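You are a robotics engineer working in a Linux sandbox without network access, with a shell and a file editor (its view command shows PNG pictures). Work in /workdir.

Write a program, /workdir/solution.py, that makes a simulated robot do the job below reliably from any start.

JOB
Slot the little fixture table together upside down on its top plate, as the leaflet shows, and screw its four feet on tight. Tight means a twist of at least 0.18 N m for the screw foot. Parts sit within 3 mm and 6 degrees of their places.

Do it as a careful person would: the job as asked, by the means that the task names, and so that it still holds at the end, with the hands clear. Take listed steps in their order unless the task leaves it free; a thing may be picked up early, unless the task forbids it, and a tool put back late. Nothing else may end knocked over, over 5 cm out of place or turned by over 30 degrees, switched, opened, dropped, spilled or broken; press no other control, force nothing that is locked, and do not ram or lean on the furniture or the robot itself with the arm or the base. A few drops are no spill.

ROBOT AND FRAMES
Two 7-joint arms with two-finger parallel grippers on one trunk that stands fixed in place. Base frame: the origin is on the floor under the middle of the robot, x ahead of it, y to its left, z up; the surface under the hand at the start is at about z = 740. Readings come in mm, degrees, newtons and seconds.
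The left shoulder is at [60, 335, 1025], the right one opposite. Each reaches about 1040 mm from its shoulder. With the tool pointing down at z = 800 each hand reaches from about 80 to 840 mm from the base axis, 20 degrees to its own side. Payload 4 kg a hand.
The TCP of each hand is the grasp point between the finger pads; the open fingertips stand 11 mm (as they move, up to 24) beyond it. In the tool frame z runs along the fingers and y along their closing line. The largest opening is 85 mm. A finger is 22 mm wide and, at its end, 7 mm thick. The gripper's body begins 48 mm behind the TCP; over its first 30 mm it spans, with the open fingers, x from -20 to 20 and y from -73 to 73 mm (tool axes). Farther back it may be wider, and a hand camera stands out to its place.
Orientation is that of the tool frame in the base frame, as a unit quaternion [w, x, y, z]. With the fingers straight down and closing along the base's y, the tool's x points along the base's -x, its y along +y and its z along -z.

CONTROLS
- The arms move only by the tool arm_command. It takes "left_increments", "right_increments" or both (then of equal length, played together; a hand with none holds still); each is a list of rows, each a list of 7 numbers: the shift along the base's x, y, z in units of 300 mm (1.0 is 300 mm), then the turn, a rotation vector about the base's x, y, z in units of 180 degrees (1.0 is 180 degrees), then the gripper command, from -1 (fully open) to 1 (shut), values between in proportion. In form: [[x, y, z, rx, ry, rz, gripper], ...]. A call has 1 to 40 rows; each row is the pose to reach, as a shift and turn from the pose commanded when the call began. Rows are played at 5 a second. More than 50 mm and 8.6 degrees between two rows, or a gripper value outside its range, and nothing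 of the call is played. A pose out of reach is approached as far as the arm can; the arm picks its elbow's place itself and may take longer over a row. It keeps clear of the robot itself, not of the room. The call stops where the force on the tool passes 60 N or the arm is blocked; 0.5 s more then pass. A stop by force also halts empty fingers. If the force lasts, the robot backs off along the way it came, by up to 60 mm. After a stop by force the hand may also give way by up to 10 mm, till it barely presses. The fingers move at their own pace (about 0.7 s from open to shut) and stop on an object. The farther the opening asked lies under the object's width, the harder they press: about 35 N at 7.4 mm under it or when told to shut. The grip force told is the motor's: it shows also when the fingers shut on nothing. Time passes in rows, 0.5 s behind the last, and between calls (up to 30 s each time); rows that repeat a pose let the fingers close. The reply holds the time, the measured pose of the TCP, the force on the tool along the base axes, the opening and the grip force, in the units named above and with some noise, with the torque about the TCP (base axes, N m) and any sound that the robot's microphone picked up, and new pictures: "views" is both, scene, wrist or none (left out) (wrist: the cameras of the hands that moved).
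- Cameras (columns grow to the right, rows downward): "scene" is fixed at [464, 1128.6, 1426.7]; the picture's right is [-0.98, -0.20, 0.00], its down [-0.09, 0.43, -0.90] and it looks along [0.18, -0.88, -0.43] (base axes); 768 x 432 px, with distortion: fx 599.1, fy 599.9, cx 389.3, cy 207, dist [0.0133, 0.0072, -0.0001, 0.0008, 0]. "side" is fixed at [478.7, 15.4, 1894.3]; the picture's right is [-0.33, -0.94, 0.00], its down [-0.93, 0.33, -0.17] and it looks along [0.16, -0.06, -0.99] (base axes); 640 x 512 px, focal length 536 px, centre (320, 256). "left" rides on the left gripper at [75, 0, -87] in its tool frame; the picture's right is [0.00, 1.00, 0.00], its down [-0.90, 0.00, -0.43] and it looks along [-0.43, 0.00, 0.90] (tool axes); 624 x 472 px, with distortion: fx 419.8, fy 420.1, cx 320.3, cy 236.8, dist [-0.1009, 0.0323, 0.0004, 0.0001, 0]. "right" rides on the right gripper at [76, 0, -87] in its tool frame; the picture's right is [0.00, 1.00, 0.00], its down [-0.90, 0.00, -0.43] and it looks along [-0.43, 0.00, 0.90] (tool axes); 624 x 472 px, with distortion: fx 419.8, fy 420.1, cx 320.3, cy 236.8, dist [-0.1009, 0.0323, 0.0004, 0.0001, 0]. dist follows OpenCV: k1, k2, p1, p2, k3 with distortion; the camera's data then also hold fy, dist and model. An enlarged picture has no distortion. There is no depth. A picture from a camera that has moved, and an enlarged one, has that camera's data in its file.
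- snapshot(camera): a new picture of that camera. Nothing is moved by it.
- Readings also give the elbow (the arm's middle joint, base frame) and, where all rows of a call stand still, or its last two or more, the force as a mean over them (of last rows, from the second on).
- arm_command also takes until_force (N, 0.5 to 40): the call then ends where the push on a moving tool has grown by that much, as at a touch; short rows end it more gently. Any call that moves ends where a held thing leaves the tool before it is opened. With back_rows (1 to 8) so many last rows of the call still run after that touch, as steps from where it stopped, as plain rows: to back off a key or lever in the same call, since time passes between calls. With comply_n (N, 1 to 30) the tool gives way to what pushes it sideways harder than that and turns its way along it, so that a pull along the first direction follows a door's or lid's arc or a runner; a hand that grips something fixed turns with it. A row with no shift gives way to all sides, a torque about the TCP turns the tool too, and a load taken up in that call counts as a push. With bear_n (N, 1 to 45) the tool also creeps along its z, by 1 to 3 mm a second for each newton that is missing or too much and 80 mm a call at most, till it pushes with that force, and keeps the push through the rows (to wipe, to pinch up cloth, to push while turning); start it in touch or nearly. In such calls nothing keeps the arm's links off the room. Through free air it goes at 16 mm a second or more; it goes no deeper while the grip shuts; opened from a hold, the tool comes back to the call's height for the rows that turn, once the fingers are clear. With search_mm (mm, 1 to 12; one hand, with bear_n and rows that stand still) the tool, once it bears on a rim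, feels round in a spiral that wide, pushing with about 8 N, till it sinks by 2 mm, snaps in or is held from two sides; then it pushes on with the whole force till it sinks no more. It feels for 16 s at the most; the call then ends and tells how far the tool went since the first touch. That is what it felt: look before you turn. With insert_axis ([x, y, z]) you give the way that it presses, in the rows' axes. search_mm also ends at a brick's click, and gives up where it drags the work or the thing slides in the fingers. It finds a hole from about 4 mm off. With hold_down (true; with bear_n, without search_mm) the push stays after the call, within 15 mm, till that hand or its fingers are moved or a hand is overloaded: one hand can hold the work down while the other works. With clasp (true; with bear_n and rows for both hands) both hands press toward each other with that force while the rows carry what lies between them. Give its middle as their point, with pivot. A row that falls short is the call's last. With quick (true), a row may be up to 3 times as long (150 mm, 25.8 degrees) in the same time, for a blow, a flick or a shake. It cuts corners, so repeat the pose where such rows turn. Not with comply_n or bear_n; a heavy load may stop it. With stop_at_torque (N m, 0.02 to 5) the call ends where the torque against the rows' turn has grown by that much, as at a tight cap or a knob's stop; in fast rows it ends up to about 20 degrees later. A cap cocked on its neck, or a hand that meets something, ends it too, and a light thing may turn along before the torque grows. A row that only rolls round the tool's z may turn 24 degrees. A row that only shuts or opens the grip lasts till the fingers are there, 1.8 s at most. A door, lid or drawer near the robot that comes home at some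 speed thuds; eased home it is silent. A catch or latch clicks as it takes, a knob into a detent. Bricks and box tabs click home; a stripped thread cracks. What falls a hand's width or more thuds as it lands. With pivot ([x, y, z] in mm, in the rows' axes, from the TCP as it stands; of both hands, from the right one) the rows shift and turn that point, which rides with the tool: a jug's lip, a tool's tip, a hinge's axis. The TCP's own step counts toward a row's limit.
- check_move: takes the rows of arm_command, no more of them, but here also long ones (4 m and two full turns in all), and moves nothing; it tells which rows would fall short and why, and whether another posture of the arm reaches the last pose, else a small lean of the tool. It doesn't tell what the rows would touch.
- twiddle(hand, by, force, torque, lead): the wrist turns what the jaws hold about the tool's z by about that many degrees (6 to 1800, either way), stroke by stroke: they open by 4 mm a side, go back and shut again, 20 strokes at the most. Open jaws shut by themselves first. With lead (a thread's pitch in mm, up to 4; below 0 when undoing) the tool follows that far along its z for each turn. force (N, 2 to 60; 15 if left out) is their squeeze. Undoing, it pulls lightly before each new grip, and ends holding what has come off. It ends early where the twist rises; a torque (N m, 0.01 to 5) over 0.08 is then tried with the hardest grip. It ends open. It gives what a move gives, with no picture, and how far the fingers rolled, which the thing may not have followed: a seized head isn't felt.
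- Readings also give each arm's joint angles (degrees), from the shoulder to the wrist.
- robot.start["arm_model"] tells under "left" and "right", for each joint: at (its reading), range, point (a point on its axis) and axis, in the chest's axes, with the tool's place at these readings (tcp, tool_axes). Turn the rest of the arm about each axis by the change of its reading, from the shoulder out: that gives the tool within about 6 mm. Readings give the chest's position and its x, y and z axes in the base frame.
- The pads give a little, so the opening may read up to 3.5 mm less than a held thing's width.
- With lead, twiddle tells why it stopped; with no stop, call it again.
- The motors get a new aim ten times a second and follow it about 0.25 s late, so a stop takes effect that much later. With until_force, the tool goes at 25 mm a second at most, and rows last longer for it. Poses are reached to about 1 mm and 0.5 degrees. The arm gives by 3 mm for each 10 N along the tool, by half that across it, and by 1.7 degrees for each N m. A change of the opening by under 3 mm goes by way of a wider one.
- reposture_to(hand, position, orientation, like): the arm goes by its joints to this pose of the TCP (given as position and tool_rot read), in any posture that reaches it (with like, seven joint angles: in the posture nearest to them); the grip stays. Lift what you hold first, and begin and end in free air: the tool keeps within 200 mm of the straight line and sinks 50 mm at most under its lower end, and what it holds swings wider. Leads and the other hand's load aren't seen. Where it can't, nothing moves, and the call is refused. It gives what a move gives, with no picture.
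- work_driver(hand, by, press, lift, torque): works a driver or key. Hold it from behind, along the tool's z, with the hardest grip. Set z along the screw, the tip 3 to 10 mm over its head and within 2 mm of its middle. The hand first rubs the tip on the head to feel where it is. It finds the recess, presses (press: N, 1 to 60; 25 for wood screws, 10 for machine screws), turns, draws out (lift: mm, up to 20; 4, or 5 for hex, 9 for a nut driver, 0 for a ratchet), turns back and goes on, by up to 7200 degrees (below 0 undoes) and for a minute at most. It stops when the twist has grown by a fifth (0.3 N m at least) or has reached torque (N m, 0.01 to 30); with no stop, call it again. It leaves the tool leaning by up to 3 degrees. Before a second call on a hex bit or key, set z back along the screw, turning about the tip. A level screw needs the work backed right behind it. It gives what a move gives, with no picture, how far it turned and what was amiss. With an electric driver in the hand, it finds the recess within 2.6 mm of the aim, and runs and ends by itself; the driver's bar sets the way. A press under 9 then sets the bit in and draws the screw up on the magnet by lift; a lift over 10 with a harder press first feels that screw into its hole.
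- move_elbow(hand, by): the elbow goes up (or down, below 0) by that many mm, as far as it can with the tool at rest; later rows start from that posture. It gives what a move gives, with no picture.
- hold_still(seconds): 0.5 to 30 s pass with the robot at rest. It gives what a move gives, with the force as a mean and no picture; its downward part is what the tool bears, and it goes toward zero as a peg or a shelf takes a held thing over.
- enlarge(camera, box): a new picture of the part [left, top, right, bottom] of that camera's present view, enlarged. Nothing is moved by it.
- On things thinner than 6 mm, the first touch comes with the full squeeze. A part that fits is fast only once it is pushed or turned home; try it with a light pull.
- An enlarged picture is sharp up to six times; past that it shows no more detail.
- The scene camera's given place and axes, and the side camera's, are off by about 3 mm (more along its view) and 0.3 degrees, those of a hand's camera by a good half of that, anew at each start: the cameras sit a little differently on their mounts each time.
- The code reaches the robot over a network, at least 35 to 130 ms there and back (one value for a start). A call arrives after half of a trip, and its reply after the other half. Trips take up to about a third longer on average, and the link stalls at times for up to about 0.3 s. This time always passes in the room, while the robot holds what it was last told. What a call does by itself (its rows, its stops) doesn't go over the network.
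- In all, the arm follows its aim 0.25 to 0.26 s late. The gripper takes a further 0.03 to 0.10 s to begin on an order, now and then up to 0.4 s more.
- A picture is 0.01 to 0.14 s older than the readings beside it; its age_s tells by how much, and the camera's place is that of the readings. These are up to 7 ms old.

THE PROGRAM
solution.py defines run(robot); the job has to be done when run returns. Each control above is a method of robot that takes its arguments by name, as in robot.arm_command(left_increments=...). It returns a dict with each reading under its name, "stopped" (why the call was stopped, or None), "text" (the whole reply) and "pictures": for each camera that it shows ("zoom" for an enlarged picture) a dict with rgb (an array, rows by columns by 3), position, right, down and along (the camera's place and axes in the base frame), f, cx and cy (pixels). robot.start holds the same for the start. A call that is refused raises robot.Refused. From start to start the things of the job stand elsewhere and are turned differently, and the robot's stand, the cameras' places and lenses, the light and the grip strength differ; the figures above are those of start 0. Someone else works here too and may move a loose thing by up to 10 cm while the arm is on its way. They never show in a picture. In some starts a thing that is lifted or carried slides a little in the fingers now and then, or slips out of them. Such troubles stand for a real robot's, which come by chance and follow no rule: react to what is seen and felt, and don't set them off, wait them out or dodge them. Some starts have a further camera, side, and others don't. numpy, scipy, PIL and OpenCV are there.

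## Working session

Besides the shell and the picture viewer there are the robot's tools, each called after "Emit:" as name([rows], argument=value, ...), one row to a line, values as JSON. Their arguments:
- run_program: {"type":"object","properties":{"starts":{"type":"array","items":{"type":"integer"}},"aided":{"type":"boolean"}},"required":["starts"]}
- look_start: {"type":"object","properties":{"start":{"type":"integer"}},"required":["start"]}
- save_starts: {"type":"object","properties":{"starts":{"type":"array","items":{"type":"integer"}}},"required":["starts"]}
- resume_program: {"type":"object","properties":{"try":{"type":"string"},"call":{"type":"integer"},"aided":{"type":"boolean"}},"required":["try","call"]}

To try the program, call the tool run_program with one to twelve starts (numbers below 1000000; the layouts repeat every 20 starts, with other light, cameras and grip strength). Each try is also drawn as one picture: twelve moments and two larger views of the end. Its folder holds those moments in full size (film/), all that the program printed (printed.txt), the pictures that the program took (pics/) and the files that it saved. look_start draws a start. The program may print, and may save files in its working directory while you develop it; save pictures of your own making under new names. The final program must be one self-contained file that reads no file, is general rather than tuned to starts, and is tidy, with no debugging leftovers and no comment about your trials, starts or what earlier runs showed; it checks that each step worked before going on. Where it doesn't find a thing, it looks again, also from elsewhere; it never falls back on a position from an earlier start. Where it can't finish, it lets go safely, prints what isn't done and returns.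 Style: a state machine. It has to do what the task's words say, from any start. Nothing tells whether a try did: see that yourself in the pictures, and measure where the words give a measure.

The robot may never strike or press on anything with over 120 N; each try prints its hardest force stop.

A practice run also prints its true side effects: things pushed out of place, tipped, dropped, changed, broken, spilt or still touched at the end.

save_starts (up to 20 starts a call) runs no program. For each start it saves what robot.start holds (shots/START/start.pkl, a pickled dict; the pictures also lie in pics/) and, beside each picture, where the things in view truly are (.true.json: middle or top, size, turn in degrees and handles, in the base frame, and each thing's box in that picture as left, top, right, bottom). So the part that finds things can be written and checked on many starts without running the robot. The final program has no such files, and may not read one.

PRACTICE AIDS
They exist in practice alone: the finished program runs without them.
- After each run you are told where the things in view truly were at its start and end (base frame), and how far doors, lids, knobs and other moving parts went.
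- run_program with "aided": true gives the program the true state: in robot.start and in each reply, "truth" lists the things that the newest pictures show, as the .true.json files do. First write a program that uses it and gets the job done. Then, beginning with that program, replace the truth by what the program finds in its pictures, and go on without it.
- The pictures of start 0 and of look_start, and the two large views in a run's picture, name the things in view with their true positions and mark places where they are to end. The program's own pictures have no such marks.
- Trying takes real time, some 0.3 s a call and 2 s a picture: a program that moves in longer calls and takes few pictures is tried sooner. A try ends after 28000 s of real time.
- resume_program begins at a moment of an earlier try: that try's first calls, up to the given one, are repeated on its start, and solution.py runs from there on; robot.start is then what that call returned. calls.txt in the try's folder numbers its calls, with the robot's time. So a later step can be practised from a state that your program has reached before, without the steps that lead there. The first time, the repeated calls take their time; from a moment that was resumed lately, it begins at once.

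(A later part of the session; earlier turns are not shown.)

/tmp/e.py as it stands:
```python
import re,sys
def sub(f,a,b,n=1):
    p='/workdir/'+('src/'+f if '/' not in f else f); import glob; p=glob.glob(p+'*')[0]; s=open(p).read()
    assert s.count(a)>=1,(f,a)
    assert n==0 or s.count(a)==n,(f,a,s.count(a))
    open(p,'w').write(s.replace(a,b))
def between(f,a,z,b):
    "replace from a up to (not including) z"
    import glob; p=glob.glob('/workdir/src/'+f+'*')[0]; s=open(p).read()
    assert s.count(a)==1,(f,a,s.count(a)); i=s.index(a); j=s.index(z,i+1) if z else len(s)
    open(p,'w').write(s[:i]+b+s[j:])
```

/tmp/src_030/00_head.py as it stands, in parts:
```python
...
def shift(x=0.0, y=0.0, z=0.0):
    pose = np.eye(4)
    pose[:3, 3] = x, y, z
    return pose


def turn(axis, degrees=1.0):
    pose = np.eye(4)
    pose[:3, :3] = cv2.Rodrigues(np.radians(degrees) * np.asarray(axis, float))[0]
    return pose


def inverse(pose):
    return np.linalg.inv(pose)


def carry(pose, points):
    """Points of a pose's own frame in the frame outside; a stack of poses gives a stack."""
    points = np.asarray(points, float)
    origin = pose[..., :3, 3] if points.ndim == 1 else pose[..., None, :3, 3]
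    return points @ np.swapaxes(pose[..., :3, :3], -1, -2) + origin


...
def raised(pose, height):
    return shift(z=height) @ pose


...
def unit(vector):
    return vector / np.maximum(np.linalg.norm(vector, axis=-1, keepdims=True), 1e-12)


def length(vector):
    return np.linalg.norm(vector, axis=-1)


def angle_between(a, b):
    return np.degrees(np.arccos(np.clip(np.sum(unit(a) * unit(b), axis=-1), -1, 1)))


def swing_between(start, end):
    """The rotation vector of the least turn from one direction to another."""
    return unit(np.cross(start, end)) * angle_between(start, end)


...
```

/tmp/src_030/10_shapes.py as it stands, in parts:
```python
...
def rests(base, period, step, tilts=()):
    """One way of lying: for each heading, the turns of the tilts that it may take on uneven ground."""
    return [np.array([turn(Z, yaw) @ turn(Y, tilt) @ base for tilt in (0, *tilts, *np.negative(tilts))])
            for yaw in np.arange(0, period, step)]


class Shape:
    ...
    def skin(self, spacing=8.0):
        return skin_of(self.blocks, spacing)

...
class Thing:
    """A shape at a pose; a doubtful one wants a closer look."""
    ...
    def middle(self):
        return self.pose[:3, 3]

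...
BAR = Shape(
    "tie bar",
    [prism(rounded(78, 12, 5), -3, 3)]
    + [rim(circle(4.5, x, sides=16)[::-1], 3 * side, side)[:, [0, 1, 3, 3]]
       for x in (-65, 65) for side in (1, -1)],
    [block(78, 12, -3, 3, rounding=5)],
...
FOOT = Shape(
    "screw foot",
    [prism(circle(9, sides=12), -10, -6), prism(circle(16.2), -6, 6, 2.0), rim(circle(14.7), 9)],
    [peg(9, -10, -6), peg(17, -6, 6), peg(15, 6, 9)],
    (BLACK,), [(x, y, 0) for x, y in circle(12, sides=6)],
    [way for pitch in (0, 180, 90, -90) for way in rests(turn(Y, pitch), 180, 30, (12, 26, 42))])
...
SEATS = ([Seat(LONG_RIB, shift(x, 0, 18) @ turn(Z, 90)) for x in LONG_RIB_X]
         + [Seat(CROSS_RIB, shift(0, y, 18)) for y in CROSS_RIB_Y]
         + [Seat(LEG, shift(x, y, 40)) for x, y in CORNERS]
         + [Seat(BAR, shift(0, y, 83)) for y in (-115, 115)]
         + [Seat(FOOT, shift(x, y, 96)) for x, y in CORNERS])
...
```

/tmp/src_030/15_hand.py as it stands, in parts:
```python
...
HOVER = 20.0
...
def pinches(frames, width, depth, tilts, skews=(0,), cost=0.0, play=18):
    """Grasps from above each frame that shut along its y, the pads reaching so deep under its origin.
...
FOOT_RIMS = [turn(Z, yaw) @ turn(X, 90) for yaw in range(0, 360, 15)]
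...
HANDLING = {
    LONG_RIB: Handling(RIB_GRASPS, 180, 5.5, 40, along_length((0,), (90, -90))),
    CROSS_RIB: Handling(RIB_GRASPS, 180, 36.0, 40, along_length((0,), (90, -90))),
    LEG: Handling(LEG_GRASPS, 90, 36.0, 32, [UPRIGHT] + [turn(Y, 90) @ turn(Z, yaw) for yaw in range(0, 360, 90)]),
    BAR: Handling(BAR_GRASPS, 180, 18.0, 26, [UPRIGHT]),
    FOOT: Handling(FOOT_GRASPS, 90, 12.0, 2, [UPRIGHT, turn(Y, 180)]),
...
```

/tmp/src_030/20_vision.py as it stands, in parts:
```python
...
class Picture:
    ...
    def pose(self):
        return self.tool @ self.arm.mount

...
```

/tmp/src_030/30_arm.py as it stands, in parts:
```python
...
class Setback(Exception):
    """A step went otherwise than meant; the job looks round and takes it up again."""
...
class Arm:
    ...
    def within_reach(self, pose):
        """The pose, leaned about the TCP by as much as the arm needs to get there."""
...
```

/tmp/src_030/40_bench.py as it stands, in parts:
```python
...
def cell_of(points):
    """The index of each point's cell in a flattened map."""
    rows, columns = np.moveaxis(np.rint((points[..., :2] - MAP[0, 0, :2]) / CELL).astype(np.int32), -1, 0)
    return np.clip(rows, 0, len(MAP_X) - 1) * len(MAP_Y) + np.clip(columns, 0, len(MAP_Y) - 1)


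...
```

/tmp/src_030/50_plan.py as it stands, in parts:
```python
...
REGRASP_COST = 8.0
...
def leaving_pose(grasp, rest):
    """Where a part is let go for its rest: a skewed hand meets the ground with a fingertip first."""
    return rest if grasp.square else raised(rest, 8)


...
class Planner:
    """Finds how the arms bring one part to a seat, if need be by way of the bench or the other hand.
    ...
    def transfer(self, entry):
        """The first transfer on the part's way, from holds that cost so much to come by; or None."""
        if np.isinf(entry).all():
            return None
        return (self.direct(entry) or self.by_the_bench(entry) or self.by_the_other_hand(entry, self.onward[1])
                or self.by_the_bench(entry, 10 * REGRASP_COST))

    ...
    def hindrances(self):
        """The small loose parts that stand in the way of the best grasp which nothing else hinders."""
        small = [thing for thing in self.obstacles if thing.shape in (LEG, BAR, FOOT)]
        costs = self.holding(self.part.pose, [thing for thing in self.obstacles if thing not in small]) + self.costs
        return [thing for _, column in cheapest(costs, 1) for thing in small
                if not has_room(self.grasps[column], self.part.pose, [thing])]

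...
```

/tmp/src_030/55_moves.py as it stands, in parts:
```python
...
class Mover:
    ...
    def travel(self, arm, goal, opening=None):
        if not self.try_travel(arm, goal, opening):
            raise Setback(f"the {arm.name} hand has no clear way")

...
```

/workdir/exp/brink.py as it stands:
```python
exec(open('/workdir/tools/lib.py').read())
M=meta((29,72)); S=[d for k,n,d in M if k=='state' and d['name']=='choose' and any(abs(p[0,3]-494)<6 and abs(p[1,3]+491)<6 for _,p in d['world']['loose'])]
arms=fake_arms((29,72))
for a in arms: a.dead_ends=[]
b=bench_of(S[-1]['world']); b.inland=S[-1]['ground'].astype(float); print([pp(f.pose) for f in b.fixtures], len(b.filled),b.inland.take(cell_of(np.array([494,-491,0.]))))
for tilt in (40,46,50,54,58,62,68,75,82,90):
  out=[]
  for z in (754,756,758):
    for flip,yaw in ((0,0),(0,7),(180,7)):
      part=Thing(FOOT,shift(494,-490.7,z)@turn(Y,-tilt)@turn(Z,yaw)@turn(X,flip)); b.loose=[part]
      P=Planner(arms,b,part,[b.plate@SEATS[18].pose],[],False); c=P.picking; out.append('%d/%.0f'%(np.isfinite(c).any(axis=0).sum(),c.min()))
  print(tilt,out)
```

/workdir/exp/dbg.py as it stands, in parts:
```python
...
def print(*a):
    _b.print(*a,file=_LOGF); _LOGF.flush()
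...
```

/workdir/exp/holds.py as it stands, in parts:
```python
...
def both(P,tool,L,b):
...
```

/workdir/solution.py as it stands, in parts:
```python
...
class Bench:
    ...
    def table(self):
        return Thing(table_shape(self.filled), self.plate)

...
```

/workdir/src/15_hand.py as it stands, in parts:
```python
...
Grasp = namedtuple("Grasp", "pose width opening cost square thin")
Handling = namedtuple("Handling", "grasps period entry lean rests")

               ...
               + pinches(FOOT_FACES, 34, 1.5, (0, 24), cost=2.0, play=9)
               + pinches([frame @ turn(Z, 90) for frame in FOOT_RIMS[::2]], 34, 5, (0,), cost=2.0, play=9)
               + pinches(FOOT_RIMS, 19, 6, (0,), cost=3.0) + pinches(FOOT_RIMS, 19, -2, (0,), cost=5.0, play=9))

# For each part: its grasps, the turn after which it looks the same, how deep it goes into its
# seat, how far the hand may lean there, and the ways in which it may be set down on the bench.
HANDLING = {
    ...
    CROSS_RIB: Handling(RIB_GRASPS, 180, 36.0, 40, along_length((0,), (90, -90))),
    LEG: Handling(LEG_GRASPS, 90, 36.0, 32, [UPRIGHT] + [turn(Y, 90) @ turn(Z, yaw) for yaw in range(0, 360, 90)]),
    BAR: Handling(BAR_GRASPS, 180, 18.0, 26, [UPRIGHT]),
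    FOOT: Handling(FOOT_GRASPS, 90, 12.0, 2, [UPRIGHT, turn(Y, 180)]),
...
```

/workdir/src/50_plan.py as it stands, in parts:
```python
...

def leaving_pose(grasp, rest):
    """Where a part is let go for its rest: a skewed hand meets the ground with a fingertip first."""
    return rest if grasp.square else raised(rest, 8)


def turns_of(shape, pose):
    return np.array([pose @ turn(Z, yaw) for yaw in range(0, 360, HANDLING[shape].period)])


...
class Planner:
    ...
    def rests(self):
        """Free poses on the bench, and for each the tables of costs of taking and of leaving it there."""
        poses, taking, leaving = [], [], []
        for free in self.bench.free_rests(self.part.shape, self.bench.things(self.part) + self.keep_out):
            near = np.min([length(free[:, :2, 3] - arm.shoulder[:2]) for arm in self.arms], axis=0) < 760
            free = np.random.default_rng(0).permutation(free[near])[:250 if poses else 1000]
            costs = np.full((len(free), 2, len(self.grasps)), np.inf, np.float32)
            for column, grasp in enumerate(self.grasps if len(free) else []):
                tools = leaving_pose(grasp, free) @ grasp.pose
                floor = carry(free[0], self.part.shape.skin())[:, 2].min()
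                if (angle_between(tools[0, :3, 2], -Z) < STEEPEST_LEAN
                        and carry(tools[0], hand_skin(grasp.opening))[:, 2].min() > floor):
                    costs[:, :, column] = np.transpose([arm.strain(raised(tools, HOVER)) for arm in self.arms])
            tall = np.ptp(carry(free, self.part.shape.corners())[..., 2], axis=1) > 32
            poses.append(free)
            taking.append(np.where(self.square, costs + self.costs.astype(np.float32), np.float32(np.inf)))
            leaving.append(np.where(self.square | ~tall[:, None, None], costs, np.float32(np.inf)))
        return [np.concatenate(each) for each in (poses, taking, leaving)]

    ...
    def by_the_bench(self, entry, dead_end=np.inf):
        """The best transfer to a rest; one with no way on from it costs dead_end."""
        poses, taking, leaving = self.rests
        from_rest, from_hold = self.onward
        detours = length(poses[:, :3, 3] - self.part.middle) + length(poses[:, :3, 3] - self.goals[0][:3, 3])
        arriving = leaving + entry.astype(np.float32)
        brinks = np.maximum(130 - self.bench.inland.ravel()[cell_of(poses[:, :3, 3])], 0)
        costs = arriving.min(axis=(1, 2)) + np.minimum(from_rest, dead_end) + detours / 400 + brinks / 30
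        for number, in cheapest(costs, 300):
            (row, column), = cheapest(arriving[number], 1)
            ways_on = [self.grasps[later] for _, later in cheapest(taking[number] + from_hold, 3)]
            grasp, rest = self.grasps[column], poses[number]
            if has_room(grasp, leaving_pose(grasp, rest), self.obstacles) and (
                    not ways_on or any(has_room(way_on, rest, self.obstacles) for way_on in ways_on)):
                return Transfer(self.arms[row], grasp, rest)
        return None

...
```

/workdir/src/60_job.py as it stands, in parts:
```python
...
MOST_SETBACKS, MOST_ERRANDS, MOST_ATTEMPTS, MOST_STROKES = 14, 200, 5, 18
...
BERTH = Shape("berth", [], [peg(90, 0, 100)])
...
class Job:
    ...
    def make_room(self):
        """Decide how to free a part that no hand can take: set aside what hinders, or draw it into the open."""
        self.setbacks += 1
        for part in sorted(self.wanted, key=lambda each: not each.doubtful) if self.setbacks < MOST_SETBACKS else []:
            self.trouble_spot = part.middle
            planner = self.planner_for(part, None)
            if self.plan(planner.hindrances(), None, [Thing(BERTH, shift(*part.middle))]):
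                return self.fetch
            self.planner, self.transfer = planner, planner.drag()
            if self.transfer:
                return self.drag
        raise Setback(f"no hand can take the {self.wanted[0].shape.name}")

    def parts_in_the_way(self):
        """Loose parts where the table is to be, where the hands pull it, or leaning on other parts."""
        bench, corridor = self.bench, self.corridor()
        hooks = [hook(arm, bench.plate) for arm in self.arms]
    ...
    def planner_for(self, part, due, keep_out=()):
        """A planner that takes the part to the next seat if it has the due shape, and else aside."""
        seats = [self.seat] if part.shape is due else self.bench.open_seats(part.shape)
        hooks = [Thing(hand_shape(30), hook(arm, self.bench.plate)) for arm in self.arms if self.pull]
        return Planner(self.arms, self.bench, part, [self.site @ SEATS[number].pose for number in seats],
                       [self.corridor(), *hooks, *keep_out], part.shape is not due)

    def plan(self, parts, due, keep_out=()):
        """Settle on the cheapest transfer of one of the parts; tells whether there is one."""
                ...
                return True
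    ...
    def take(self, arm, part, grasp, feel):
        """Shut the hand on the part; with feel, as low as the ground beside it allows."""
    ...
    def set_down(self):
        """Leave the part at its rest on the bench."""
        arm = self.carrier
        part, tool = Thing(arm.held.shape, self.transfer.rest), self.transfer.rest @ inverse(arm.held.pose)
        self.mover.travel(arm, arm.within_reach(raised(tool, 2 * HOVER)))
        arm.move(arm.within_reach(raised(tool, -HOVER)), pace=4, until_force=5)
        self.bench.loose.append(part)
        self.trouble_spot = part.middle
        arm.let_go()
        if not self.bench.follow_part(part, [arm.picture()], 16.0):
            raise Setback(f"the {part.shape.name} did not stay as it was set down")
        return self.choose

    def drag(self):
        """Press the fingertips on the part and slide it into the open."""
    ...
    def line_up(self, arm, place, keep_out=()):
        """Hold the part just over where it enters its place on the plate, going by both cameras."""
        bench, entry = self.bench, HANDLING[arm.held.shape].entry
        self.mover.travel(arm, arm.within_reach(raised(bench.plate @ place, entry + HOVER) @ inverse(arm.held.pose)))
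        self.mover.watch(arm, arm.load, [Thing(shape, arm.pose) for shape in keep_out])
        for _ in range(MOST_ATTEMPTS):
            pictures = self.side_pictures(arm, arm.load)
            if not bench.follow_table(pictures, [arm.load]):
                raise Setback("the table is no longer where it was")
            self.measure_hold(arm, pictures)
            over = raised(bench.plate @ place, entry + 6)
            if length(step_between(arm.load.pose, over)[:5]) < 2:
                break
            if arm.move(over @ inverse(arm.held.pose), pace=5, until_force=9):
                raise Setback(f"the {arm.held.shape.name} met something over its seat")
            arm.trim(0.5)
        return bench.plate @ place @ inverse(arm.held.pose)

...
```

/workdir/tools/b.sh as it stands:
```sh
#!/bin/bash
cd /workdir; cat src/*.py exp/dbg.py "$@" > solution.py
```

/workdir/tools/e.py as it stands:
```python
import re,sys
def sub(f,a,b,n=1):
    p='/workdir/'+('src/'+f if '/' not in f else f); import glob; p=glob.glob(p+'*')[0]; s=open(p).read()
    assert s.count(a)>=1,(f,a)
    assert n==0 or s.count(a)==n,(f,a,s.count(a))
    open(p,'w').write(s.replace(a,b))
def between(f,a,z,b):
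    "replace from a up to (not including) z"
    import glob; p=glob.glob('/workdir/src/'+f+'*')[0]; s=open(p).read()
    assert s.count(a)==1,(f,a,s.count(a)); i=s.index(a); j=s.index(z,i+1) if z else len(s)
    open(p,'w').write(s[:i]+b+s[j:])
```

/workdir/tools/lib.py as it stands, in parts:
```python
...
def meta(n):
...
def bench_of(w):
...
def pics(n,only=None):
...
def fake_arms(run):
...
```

```bash
cd /workdir && cat > /tmp/ed.py <<'EOF'
exec(open('tools/e.py').read())
sub('15','"grasps period entry lean rests"','"grasps period entry lean rests sag", defaults=[0]')
sub('15','''# seat, how far the hand may lean there, and the ways in which it may be set down on the bench.''','''# seat, how far the hand may lean there, the ways in which it may be set down on the bench, and
# for a part that is held deep, how far it can slide down in the fingers without falling.''')
sub('15','''for yaw in range(0, 360, 90)]),
    BAR''','''for yaw in range(0, 360, 90)], 24),
    BAR''')
sub('15','''               + pinches([frame @ turn(Z, 90) for frame in FOOT_RIMS[::2]], 34, 5, (0,), cost=2.0, play=9)
''','''               + pinches([frame @ turn(Z, 90) for frame in FOOT_RIMS[::2]], 34, 5, (0,), cost=2.0, play=9)
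               + pinches([frame @ turn(Z, 90) for frame in FOOT_RIMS], 34, 4, (0, 18), cost=6.0, play=9)
''')
sub('60','''        bench, entry = self.bench, HANDLING[arm.held.shape].entry
        self.mover.travel(arm, arm.within_reach(raised(bench.plate @ place, entry + HOVER) @ inverse(arm.held.pose)))
''','''        bench, entry = self.bench, HANDLING[arm.held.shape].entry
        hover = entry + HOVER + HANDLING[arm.held.shape].sag / 2
        self.mover.travel(arm, arm.within_reach(raised(bench.plate @ place, hover) @ inverse(arm.held.pose)))
''')
between('60','''        """Decide how to free a part''','''        raise Setback(f"no hand can take''','''        """Decide how to free a part that no hand can take: set aside what hinders, or draw it into the open.

        Drawing may tip the part, so it is first looked at again, and more often near the bench's edge.
        """
        self.setbacks += 1
        for part in sorted(self.wanted, key=lambda each: not each.doubtful) if self.setbacks < MOST_SETBACKS else []:
            self.trouble_spot = part.middle
            planner = self.planner_for(part, None)
            if self.plan(planner.hindrances(), None, [Thing(BERTH, shift(*part.middle))]):
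                return self.fetch
            if self.setbacks > (2 if self.bench.inland.take(cell_of(part.middle)) > 60 else 6):
                self.planner, self.transfer = planner, planner.drag()
                if self.transfer:
                    return self.drag
''')
EOF
python3 /tmp/ed.py; awk 'length>120' src/*.py; python3 exp/holds2.py | grep "^9"; python3 exp/brink.py | tail -10
```

```text
92 653 [-2.  -2.4  9.2] [-0.19 -0.25 -0.95  0.51] [-0.7  28.92 -1.35  0.77]
92 660 [-0.   0.1  9.1] [-0.4   7.35 -4.36  0.56] [-2.09 29.38 -2.87  0.76]
93 693 [ 3.4 -1.6  5.6] [-5.34 -6.56 -8.91  0.52] [-9.47 30.08  0.2   0.73]
93 700 [ 5.6 -0.8  0.5] [-9.13  7.04 -8.62  0.58] [-14.13  19.28  -4.27   0.82]
40 ['10/4', '14/4', '14/4', '15/4', '15/4', '15/4', '15/4', '23/4', '23/4']
46 ['6/5', '8/5', '8/5', '11/5', '10/5', '10/5', '15/5', '10/5', '10/5']
50 ['6/6', '8/6', '8/6', '8/6', '10/6', '10/6', '10/6', '10/6', '10/6']
54 ['6/7', '6/7', '6/7', '6/7', '8/7', '8/7', '12/6', '8/6', '8/6']
58 ['5/8', '4/7', '4/7', '5/8', '6/7', '6/7', '7/7', '8/6', '8/6']
62 ['3/9', '3/9', '3/9', '3/9', '4/8', '4/8', '7/7', '7/8', '7/8']
68 ['4/7', '0/inf', '0/inf', '3/7', '1/7', '1/7', '5/7', '5/7', '5/7']
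75 ['1/7', '1/7', '1/7', '3/7', '2/7', '2/7', '6/5', '6/5', '6/5']
82 ['2/5', '2/7', '2/7', '4/5', '7/5', '7/5', '9/5', '9/5', '9/5']
90 ['3/6', '5/6', '5/6', '8/5', '8/5', '8/5', '12/5', '10/5', '10/5']
```

```bash
cd /workdir && tools/b.sh && (python3 exp/holds.py 28:39 28:57 28:66 28:49 29:78 27:9 29:68 29:61 27:46 24:29 28:47 28:54 | tr '\n' ';' & tools/mocks 0:12 0:6 0:7 0:1 2>&1 | grep -E "filled|Error|Setback"; wait)
```

```text
(28, 39) same 9;(28, 57) same 9;(28, 66) same 9;(28, 49) same 8;(29, 78) same 8;(27, 9) same 6;(29, 68) same 6;(29, 61) same 6;(27, 46) same 6;(24, 29) same 8;(28, 47) same 8;(28, 54) same 8;0:12 filled 19 setbacks 0 t 1129.7999999999997 real 71 cpu 52 elbows 9
0:6 filled 19 setbacks 0 t 1201.7999999999993 real 79 cpu 60 elbows 9
0:7 filled 19 setbacks 0 t 1028.3999999999996 real 42 cpu 42 elbows 8
0:1 filled 19 setbacks 0 t 1158.6000000000001 real 51 cpu 51 elbows 7
```

```bash
cd /workdir && cat > exp/holds3.py <<'EOF'
__name__='x'; exec(open('/workdir/exp/holds.py').read())
same=0
for d in sorted(glob.glob(W+'runs/02[789]_*'))[int(sys.argv[1])::2]:
    txt=open(d+'/log.txt').read()
    pairs=[(int(a),int(b)) for a,b in re.findall(r'#(\d+) \w picture\n +#(\d+) \w picture\n(?:  table.*\n)?  hold [\d.]+ [\d.]+ [\d.]+',txt)]
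    for a,b in pairs:
        P=pics(d,{a,b}); L=P[b].bench.loads[0]; o=both([P[a],P[b]],P[b].tool,L,P[b].bench)
        if abs(o[0]-o[1])[:3].max()>.7: print(d[-11:],a,L.shape.name,*o)
        else: same+=1
print('same',same)
EOF
(python3 exp/holds3.py 0 & python3 exp/holds3.py 1; wait); cat src/*.py > solution.py; python3 -c "import solution"; rm -rf /tmp/src_032; cp -r src /tmp/src_032
```

```text
same 0
same 27
```

Emit:
run_program(starts=[96,97,98,99,112,113,104])

```text
start 96: the program ran to its end; ended at 1744 s after 1154 calls; force stops 0; side effects: none; picture: runs/032_start96/film.png
truly, at the start (base frame, mm): long rib middle [650.0, 344.0, 775.0], turned 1.0 degrees; long rib middle [651.0, 309.0, 775.0], turned 1.0 degrees; long rib middle [652.0, 274.0, 775.0], turned 1.0 degrees; long rib middle [653.0, 239.0, 775.0], turned 1.0 degrees; cross rib middle [635.0, -165.0, 774.0], turned 0.0 degrees; cross rib middle [635.0, -200.0, 774.0], turned 0.0 degrees; cross rib middle [635.0, -235.0, 774.0], turned 0.0 degrees; cross rib middle [635.0, -270.0, 774.0], turned 0.0 degrees; cross rib middle [635.0, -305.0, 774.0], turned 0.0 degrees; stub leg middle [790.0, 519.0, 789.0], turned 129.0 degrees; stub leg middle [689.0, 412.0, 801.0], turned -137.0 degrees; stub leg middle [644.0, 149.0, 761.0], turned -27.0 degrees; stub leg middle [677.0, 113.0, 795.0], turned -73.0 degrees; tie bar middle [773.0, -235.0, 762.0], turned -90.0 degrees; tie bar middle [827.0, -235.0, 762.0], turned -90.0 degrees; screw foot middle [645.0, -463.0, 749.0], turned 89.0 degrees
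truly, at the end (base frame, mm): long rib middle [619.0, 40.0, 761.0], turned -90.0 degrees; long rib middle [784.0, 40.0, 761.0], turned -90.0 degrees; long rib middle [748.0, 40.0, 761.0], turned -90.0 degrees; long rib middle [654.0, 40.0, 761.0], turned -90.0 degrees; cross rib middle [702.0, 137.0, 764.0], turned 0.0 degrees; cross rib middle [702.0, 172.0, 764.0], turned -180.0 degrees; cross rib middle [701.0, 40.0, 764.0], turned 0.0 degrees; cross rib middle [701.0, -57.0, 764.0], turned 0.0 degrees; cross rib middle [701.0, -92.0, 764.0], turned 0.0 degrees; stub leg middle [765.0, -74.0, 795.0], turned -2.0 degrees; stub leg middle [636.0, -75.0, 795.0], turned 178.0 degrees; stub leg middle [766.0, 155.0, 795.0], turned -2.0 degrees; stub leg middle [637.0, 154.0, 795.0], turned -2.0 degrees; tie bar middle [701.0, -75.0, 829.0], turned -179.0 degrees; tie bar middle [702.0, 154.0, 829.0], turned 0.0 degrees; screw foot middle [765.0, -74.0, 841.0], turned -147.0 degrees

start 97: the program ran to its end; ended at 2726 s after 1756 calls; force stops 0; side effects: none; picture: runs/032_start97/film.png
truly, at the start (base frame, mm): long rib middle [704.0, 430.0, 775.0], turned -4.0 degrees; long rib middle [701.0, 395.0, 775.0], turned -4.0 degrees; long rib middle [699.0, 360.0, 775.0], turned -4.0 degrees; long rib middle [696.0, 326.0, 775.0], turned -4.0 degrees; cross rib middle [641.0, -127.0, 774.0], turned 0.0 degrees; cross rib middle [641.0, -162.0, 774.0], turned 0.0 degrees; cross rib middle [641.0, -197.0, 774.0], turned 0.0 degrees; cross rib middle [642.0, -232.0, 774.0], turned 0.0 degrees; cross rib middle [642.0, -267.0, 774.0], turned 0.0 degrees; stub leg middle [580.0, 480.0, 801.0], turned -19.0 degrees; stub leg middle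 [674.0, 297.0, 785.0], turned 90.0 degrees; stub leg middle [555.0, 567.0, 789.0], turned 75.0 degrees; stub leg middle [704.0, 169.0, 795.0], turned -126.0 degrees; tie bar middle [779.0, -196.0, 762.0], turned -90.0 degrees; tie bar middle [833.0, -196.0, 762.0], turned -90.0 degrees; screw foot middle [505.0, -255.0, 749.0], turned 171.0 degrees
truly, at the end (base frame, mm): long rib middle [652.0, 90.0, 761.0], turned -90.0 degrees; long rib middle [781.0, 90.0, 761.0], turned -90.0 degrees; long rib middle [746.0, 90.0, 761.0], turned -90.0 degrees; long rib middle [617.0, 90.0, 761.0], turned -90.0 degrees; cross rib middle [700.0, 187.0, 764.0], turned 0.0 degrees; cross rib middle [700.0, 222.0, 764.0], turned -180.0 degrees; cross rib middle [699.0, 90.0, 764.0], turned 0.0 degrees; cross rib middle [699.0, -7.0, 764.0], turned 0.0 degrees; cross rib middle [699.0, -43.0, 764.0], turned 0.0 degrees; stub leg middle [763.0, -25.0, 795.0], turned -92.0 degrees; stub leg middle [634.0, -25.0, 795.0], turned 178.0 degrees; stub leg middle [764.0, 205.0, 795.0], turned 89.0 degrees; stub leg middle [635.0, 204.0, 795.0], turned -92.0 degrees; tie bar middle [700.0, -26.0, 829.0], turned -180.0 degrees; tie bar middle [700.0, 204.0, 829.0], turned 1.0 degrees; screw foot middle [764.0, 205.0, 841.0], turned -112.0 degrees
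Setback: the stub leg slipped out of the left hand.
Setback: the stub leg did not stay in its seat.
Setback: the stub leg slipped out of the right hand.
Setback: the screw foot slipped out of the left hand.
Setback: the screw foot slipped out of the left hand.

start 98: the program ran to its end; ended at 1729 s after 1133 calls; force stops 0; side effects: none; picture: runs/032_start98/film.png
truly, at the start (base frame, mm): long rib middle [672.0, 325.0, 775.0], turned 5.0 degrees; long rib middle [675.0, 290.0, 775.0], turned 5.0 degrees; long rib middle [678.0, 255.0, 775.0], turned 5.0 degrees; long rib middle [681.0, 220.0, 775.0], turned 5.0 degrees; cross rib middle [635.0, -215.0, 774.0], turned 0.0 degrees; cross rib middle [635.0, -250.0, 774.0], turned 0.0 degrees; cross rib middle [635.0, -285.0, 774.0], turned 0.0 degrees; cross rib middle [635.0, -320.0, 774.0], turned 0.0 degrees; cross rib middle [635.0, -355.0, 774.0], turned 0.0 degrees; stub leg middle [812.0, 416.0, 801.0], turned 96.0 degrees; stub leg middle [574.0, 136.0, 789.0], turned 63.0 degrees; stub leg middle [689.0, 61.0, 795.0], turned -126.0 degrees; stub leg middle [531.0, 358.0, 801.0], turned -99.0 degrees; tie bar middle [773.0, -285.0, 762.0], turned -90.0 degrees; tie bar middle [827.0, -285.0, 762.0], turned -90.0 degrees; screw foot middle [532.0, -137.0, 749.0], turned 26.0 degrees
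truly, at the end (base frame, mm): long rib middle [653.0, -10.0, 761.0], turned -90.0 degrees; long rib middle [618.0, -10.0, 761.0], turned -90.0 degrees; long rib middle [747.0, -9.0, 761.0], turned -90.0 degrees; long rib middle [782.0, -8.0, 761.0], turned -90.0 degrees; cross rib middle [699.0, 88.0, 764.0], turned 1.0 degrees; cross rib middle [699.0, 123.0, 764.0], turned 1.0 degrees; cross rib middle [700.0, -9.0, 764.0], turned 1.0 degrees; cross rib middle [701.0, -106.0, 764.0], turned 1.0 degrees; cross rib middle [701.0, -142.0, 764.0], turned 1.0 degrees; stub leg middle [635.0, 104.0, 795.0], turned -1.0 degrees; stub leg middle [636.0, -125.0, 795.0], turned -2.0 degrees; stub leg middle [764.0, 107.0, 795.0], turned -91.0 degrees; stub leg middle [765.0, -123.0, 795.0], turned -2.0 degrees; tie bar middle [700.0, -124.0, 829.0], turned -178.0 degrees; tie bar middle [700.0, 105.0, 829.0], turned 2.0 degrees; screw foot middle [765.0, -123.0, 841.0], turned 89.0 degrees

start 99: the program ran to its end; ended at 1651 s after 1111 calls; force stops 0; side effects: none; picture: runs/032_start99/film.png
truly, at the start (base frame, mm): long rib middle [683.0, 244.0, 775.0], turned -1.0 degrees; long rib middle [682.0, 209.0, 775.0], turned -1.0 degrees; long rib middle [682.0, 174.0, 775.0], turned -1.0 degrees; long rib middle [681.0, 139.0, 775.0], turned -1.0 degrees; cross rib middle [643.0, -267.0, 774.0], turned 0.0 degrees; cross rib middle [643.0, -302.0, 774.0], turned 0.0 degrees; cross rib middle [643.0, -337.0, 774.0], turned 0.0 degrees; cross rib middle [643.0, -372.0, 774.0], turned 0.0 degrees; cross rib middle [643.0, -407.0, 774.0], turned 0.0 degrees; stub leg middle [827.0, 384.0, 789.0], turned 37.0 degrees; stub leg middle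 [672.0, 417.0, 789.0], turned -14.0 degrees; stub leg middle [560.0, 55.0, 789.0], turned 114.0 degrees; stub leg middle [561.0, 391.0, 789.0], turned -176.0 degrees; tie bar middle [781.0, -337.0, 762.0], turned -90.0 degrees; tie bar middle [835.0, -337.0, 762.0], turned -90.0 degrees; screw foot middle [518.0, -483.0, 749.0], turned -25.0 degrees
truly, at the end (base frame, mm): long rib middle [657.0, -61.0, 761.0], turned -90.0 degrees; long rib middle [622.0, -61.0, 761.0], turned -90.0 degrees; long rib middle [751.0, -60.0, 761.0], turned -90.0 degrees; long rib middle [786.0, -60.0, 761.0], turned -90.0 degrees; cross rib middle [704.0, 72.0, 764.0], turned 0.0 degrees; cross rib middle [704.0, 37.0, 764.0], turned 0.0 degrees; cross rib middle [704.0, -60.0, 764.0], turned 0.0 degrees; cross rib middle [704.0, -157.0, 764.0], turned 0.0 degrees; cross rib middle [704.0, -193.0, 764.0], turned 0.0 degrees; stub leg middle [639.0, -176.0, 795.0], turned -92.0 degrees; stub leg middle [768.0, 55.0, 795.0], turned -2.0 degrees; stub leg middle [769.0, -174.0, 795.0], turned 89.0 degrees; stub leg middle [639.0, 54.0, 795.0], turned 178.0 degrees; tie bar middle [704.0, -175.0, 829.0], turned -179.0 degrees; tie bar middle [704.0, 53.0, 829.0], turned 1.0 degrees; screw foot middle [639.0, 54.0, 841.0], turned 78.0 degrees

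start 112: the program ran to its end; ended at 3067 s after 2030 calls; force stops 0; side effects: screw foot on the floor; picture: runs/032_start112/film.png
truly, at the start (base frame, mm): long rib middle [680.0, 250.0, 775.0], turned 0.0 degrees; long rib middle [680.0, 215.0, 775.0], turned 0.0 degrees; long rib middle [680.0, 180.0, 775.0], turned 0.0 degrees; long rib middle [680.0, 146.0, 775.0], turned 0.0 degrees; cross rib middle [614.0, -280.0, 774.0], turned -2.0 degrees; cross rib middle [613.0, -315.0, 774.0], turned -2.0 degrees; cross rib middle [612.0, -350.0, 774.0], turned -2.0 degrees; cross rib middle [611.0, -385.0, 774.0], turned -2.0 degrees; cross rib middle [610.0, -420.0, 774.0], turned -2.0 degrees; stub leg middle [547.0, 433.0, 755.0], turned 31.0 degrees; stub leg middle [690.0, 119.0, 787.0], turned -90.0 degrees; stub leg middle [527.0, 396.0, 789.0], turned 6.0 degrees; stub leg middle [604.0, 64.0, 795.0], turned 113.0 degrees; tie bar middle [750.0, -354.0, 762.0], turned -92.0 degrees; tie bar middle [804.0, -356.0, 762.0], turned -92.0 degrees; screw foot middle [813.0, -510.0, 761.0], turned -175.0 degrees
truly, at the end (base frame, mm): long rib middle [574.0, -60.0, 761.0], turned -90.0 degrees; long rib middle [539.0, -60.0, 761.0], turned -90.0 degrees; long rib middle [668.0, -60.0, 761.0], turned -90.0 degrees; long rib middle [703.0, -59.0, 761.0], turned -90.0 degrees; cross rib middle [620.0, 72.0, 764.0], turned 0.0 degrees; cross rib middle [621.0, 37.0, 764.0], turned 0.0 degrees; cross rib middle [621.0, -60.0, 764.0], turned 0.0 degrees; cross rib middle [621.0, -156.0, 764.0], turned 0.0 degrees; cross rib middle [622.0, -192.0, 764.0], turned 0.0 degrees; stub leg middle [556.0, 55.0, 795.0], turned 0.0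 degrees; stub leg middle [557.0, -174.0, 795.0], turned 87.0 degrees; stub leg middle [685.0, 55.0, 795.0], turned -2.0 degrees; stub leg middle [686.0, -174.0, 795.0], turned 178.0 degrees; tie bar middle [622.0, -174.0, 829.0], turned -179.0 degrees; tie bar middle [620.0, 55.0, 829.0], turned -1.0 degrees; screw foot middle [685.0, 55.0, 841.0], turned -84.0 degrees
Setback: no hand can take the screw foot.
Setback: no hand can take the screw foot.
Setback: no hand can take the screw foot.
Setback: no screw foot is to be seen.
Setback: no screw foot is to be seen.
Setback: no screw foot is to be seen.
Setback: no screw foot is to be seen.
Setback: no screw foot is to be seen.
Setback: no screw foot is to be seen.
Setback: no hand can take the screw foot.
Not done: 1 x screw foot not fitted.

start 113: the program ran to its end; ended at 1756 s after 1113 calls; force stops 0; side effects: none; picture: runs/032_start113/film.png
truly, at the start (base frame, mm): long rib middle [666.0, 342.0, 775.0], turned -2.0 degrees; long rib middle [665.0, 307.0, 775.0], turned -2.0 degrees; long rib middle [664.0, 272.0, 775.0], turned -2.0 degrees; long rib middle [663.0, 237.0, 775.0], turned -2.0 degrees; cross rib middle [632.0, -169.0, 774.0], turned 0.0 degrees; cross rib middle [632.0, -204.0, 774.0], turned 0.0 degrees; cross rib middle [632.0, -239.0, 774.0], turned 0.0 degrees; cross rib middle [633.0, -274.0, 774.0], turned 0.0 degrees; cross rib middle [633.0, -309.0, 774.0], turned 0.0 degrees; stub leg middle [721.0, 426.0, 801.0], turned 98.0 degrees; stub leg middle [565.0, 128.0, 755.0], turned 95.0 degrees; stub leg middle [889.0, 398.0, 789.0], turned 125.0 degrees; stub leg middle [785.0, 486.0, 789.0], turned -164.0 degrees; tie bar middle [770.0, -238.0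, 762.0], turned -90.0 degrees; tie bar middle [824.0, -238.0, 762.0], turned -90.0 degrees; screw foot middle [776.0, -383.0, 761.0], turned 132.0 degrees
truly, at the end (base frame, mm): long rib middle [750.0, 40.0, 761.0], turned -90.0 degrees; long rib middle [656.0, 40.0, 761.0], turned -90.0 degrees; long rib middle [621.0, 40.0, 761.0], turned -90.0 degrees; long rib middle [785.0, 40.0, 761.0], turned -90.0 degrees; cross rib middle [704.0, 137.0, 764.0], turned 0.0 degrees; cross rib middle [704.0, 173.0, 764.0], turned 180.0 degrees; cross rib middle [703.0, 40.0, 764.0], turned 0.0 degrees; cross rib middle [702.0, -57.0, 764.0], turned 0.0 degrees; cross rib middle [702.0, -92.0, 764.0], turned 0.0 degrees; stub leg middle [638.0, -74.0, 795.0], turned -2.0 degrees; stub leg middle [768.0, 155.0, 795.0], turned 89.0 degrees; stub leg middle [639.0, 155.0, 795.0], turned -1.0 degrees; stub leg middle [767.0, -74.0, 795.0], turned 88.0 degrees; tie bar middle [703.0, -75.0, 829.0], turned -179.0 degrees; tie bar middle [703.0, 155.0, 829.0], turned 1.0 degrees; screw foot middle [639.0, 155.0, 841.0], turned -106.0 degrees

start 104: the program ran to its end; ended at 1727 s after 1165 calls; force stops 0; side effects: none; picture: runs/032_start104/film.png
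truly, at the start (base frame, mm): long rib middle [680.0, 307.0, 775.0], turned 1.0 degrees; long rib middle [680.0, 272.0, 775.0], turned 1.0 degrees; long rib middle [681.0, 237.0, 775.0], turned 1.0 degrees; long rib middle [681.0, 202.0, 775.0], turned 1.0 degrees; cross rib middle [608.0, -250.0, 774.0], turned 8.0 degrees; cross rib middle [612.0, -285.0, 774.0], turned 8.0 degrees; cross rib middle [617.0, -319.0, 774.0], turned 8.0 degrees; cross rib middle [621.0, -354.0, 774.0], turned 8.0 degrees; cross rib middle [626.0, -389.0, 774.0], turned 8.0 degrees; stub leg middle [527.0, 162.0, 755.0], turned 74.0 degrees; stub leg middle [845.0, 128.0, 789.0], turned 125.0 degrees; stub leg middle [655.0, 455.0, 789.0], turned 72.0 degrees; stub leg middle [555.0, 343.0, 801.0], turned -8.0 degrees; tie bar middle [754.0, -301.0, 762.0], turned -82.0 degrees; tie bar middle [807.0, -294.0, 762.0], turned -82.0 degrees; screw foot middle [623.0, -142.0, 755.0], turned -92.0 degrees
truly, at the end (base frame, mm): long rib middle [652.0, -9.0, 761.0], turned -90.0 degrees; long rib middle [617.0, -9.0, 761.0], turned -90.0 degrees; long rib middle [746.0, -8.0, 761.0], turned -90.0 degrees; long rib middle [781.0, -8.0, 761.0], turned -90.0 degrees; cross rib middle [699.0, 89.0, 764.0], turned 0.0 degrees; cross rib middle [699.0, 124.0, 764.0], turned 0.0 degrees; cross rib middle [699.0, -8.0, 764.0], turned 0.0 degrees; cross rib middle [699.0, -105.0, 764.0], turned 0.0 degrees; cross rib middle [700.0, -141.0, 764.0], turned 0.0 degrees; stub leg middle [635.0, 106.0, 795.0], turned 178.0 degrees; stub leg middle [764.0, -122.0, 795.0], turned 89.0 degrees; stub leg middle [635.0, -124.0, 795.0], turned -92.0 degrees; stub leg middle [763.0, 107.0, 795.0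], turned -1.0 degrees; tie bar middle [699.0, -123.0, 829.0], turned -179.0 degrees; tie bar middle [698.0, 106.0, 829.0], turned 1.0 degrees; screw foot middle [764.0, -122.0, 841.0], turned -107.0 degrees
```

```bash
cd /workdir; R=45 tools/spot 32 112 493 -491 755 1150 1600 18
```

```text
[1168, 1171, 1189, 1194, 1199, 1202, 1223, 1226, 1243, 1248, 1253, 1256, 1278, 1281, 1298, 1303, 1308, 1311, 1341, 1344, 1347, 1353, 1361, 1366, 1369, 1374, 1397, 1400, 1423, 1478, 1481, 1498, 1503, 1506, 1511, 1534, 1537, 1573, 1576, 1579, 1593, 1598]
```

View /workdir/v/a.png

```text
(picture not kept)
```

```bash
cd /workdir && cat > exp/brink2.py <<'EOF'
exec(open('/workdir/tools/lib.py').read())
M=meta((29,72)); S=[d for k,n,d in M if k=='state' and d['name']=='choose' and any(abs(p[0,3]-494)<6 and abs(p[1,3]+491)<6 for _,p in d['world']['loose'])]
arms=fake_arms((29,72))
for a in arms: a.dead_ends=[]
b=bench_of(S[-1]['world']); b.inland=S[-1]['ground'].astype(float)
for tilt in (50,54,58,62):
    for flip in (0,180):
      part=Thing(FOOT,shift(494,-490.7,757)@turn(Y,-tilt)@turn(Z,7)@turn(X,flip)); b.loose=[part]; t=time.time()
      P=Planner(arms,b,part,[b.plate@SEATS[18].pose],[],False); c=P.picking; T=P.transfer(c)
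      print(tilt,flip,c.min().round(1),T and (T.arm.name,T.rest is not None,T.meeting is not None),'%.1fs'%(time.time()-t))
EOF
python3 exp/brink2.py; grep -h "chest position" -r shots/12/*.txt 2>/dev/null | head -2
```

```text
50 0 5.8 ('right', True, False) 1.6s
50 180 5.8 ('right', False, True) 1.6s
54 0 6.5 None 1.9s
54 180 6.5 ('right', False, True) 1.5s
58 0 7.2 ('right', True, False) 1.4s
58 180 7.2 ('right', False, True) 1.5s
62 0 8.0 None 1.6s
62 180 8.0 ('right', False, True) 1.4s
```

```bash
cd /workdir && cat > /tmp/ed.py <<'EOF'
exec(open('tools/e.py').read())
between('50','def leaving_pose','def turns_of','''def leaving_pose(shape, grasp, rest):
    """Where a part is let go for its rest, or for each of a stack of like rests.

    A skewed hand meets the ground with a fingertip first.  A foot that is held from its side is
    stood on its rim at a slant, from which it rights itself.
    """
    swing = swing_between(grasp.pose[:3, 2], -np.reshape(rest, (-1, 4, 4))[0, 2, :3])
    if shape is FOOT and abs(grasp.pose[2, 1]) < 0.1 and 50 < length(swing) < 95:
        slant = turn(unit(swing), length(swing) - 46)
        return raised(rest @ slant, np.ptp(carry(slant, shape.skin())[:, 2]) / 2 + shape.low[2])
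    return rest if grasp.square else raised(rest, 8)


''')
sub('50','''            for column, grasp in enumerate(self.grasps if len(free) else []):
                tools = leaving_pose(grasp, free) @ grasp.pose
''','''            falls = np.zeros(len(self.grasps), bool)
            for column, grasp in enumerate(self.grasps if len(free) else []):
                left = leaving_pose(self.part.shape, grasp, free)
                tools, falls[column] = left @ grasp.pose, left is not free
''')
sub('50','''            taking.append(np.where(self.square, costs + self.costs.astype(np.float32), np.float32(np.inf)))
''','''            taking.append(np.where(falls, np.float32(np.inf), costs + self.costs.astype(np.float32)))
            costs[..., falls & self.square] += REGRASP_COST
''')
sub('50','leaving_pose(grasp, rest), self','leaving_pose(self.part.shape, grasp, rest), self')
sub('60','''        part, tool = Thing(arm.held.shape, self.transfer.rest), self.transfer.rest @ inverse(arm.held.pose)
''','''        part = Thing(arm.held.shape, self.transfer.rest)
        tool = leaving_pose(part.shape, arm.grasp, part.pose) @ inverse(arm.held.pose)
''')
sub('60','''        Drawing may tip the part, so it is first looked at again, and more often near the bench's edge.
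''','''        Drawing may tip the part, so it comes only after a second look, and never for a foot at the bench's edge.
''')
sub('60','''            if self.setbacks > (2 if self.bench.inland.take(cell_of(part.middle)) > 60 else 6):
''','''            if self.setbacks > 2 and (part.shape is not FOOT or self.bench.inland.take(cell_of(part.middle)) > 30):
''')
EOF
python3 /tmp/ed.py; awk 'length>120' src/*.py; cat > exp/brink2.py <<'EOF'
exec(open('/workdir/tools/lib.py').read())
M=meta((29,72)); S=[d for k,n,d in M if k=='state' and d['name']=='choose' and any(abs(p[0,3]-494)<6 and abs(p[1,3]+491)<6 for _,p in d['world']['loose'])]
arms=fake_arms((29,72))
for a in arms: a.dead_ends=[]
b=bench_of(S[-1]['world']); b.inland=S[-1]['ground'].astype(float); rng=np.random.default_rng(int(sys.argv[1])); out=[]
for tilt in np.linspace(40,92,22):
      part=Thing(FOOT,shift(494+rng.normal()*.8,-490.7,756.5+rng.normal())@turn(Z,rng.normal()*3)@turn(Y,-tilt)@turn(Z,rng.uniform(0,360))); b.loose=[part]; t=time.time()
      P=Planner(arms,b,part,[b.plate@SEATS[18].pose],[],False); c=P.picking; T=P.transfer(c)
      out.append('%d:%s'%(tilt,T and '%s%.0f%s'%('rest' if T.rest is not None else 'meet',angle_between(T.grasp.pose[:3,2],-Z),'' if T.rest is None or T.rest[2,2]>0 else 'UD') or 'NONE(%.0f z%.1f)'%(c.min(),part.middle[2])))
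print(*out,'%.1fs'%(time.time()-t))
EOF
(python3 exp/brink2.py 0 & python3 exp/brink2.py 1; wait)
```

```text
40:rest36 42:rest36 44:rest36 47:rest36 49:NONE(6 z756.2) 52:rest36 54:NONE(7 z756.6) 57:rest48 59:rest48 62:NONE(8 z756.4) 64:meet90 67:NONE(9 z756.2) 69:meet108 72:meet108 74:rest58 77:meet108 79:meet90 82:meet108 84:meet90 87:rest72 89:meet90 92:meet90 1.6s
40:rest36 42:rest36 44:rest36 47:NONE(6 z756.3) 49:NONE(6 z756.2) 52:NONE(6 z756.2) 54:NONE(7 z754.6) 57:NONE(7 z756.7) 59:NONE(7 z758.5) 62:NONE(8 z754.9) 64:NONE(9 z755.8) 67:rest58 69:meet108 72:meet108 74:meet108 77:rest58 79:meet90 82:meet90 84:meet90 87:meet90 89:meet90 92:meet90 1.6s
```

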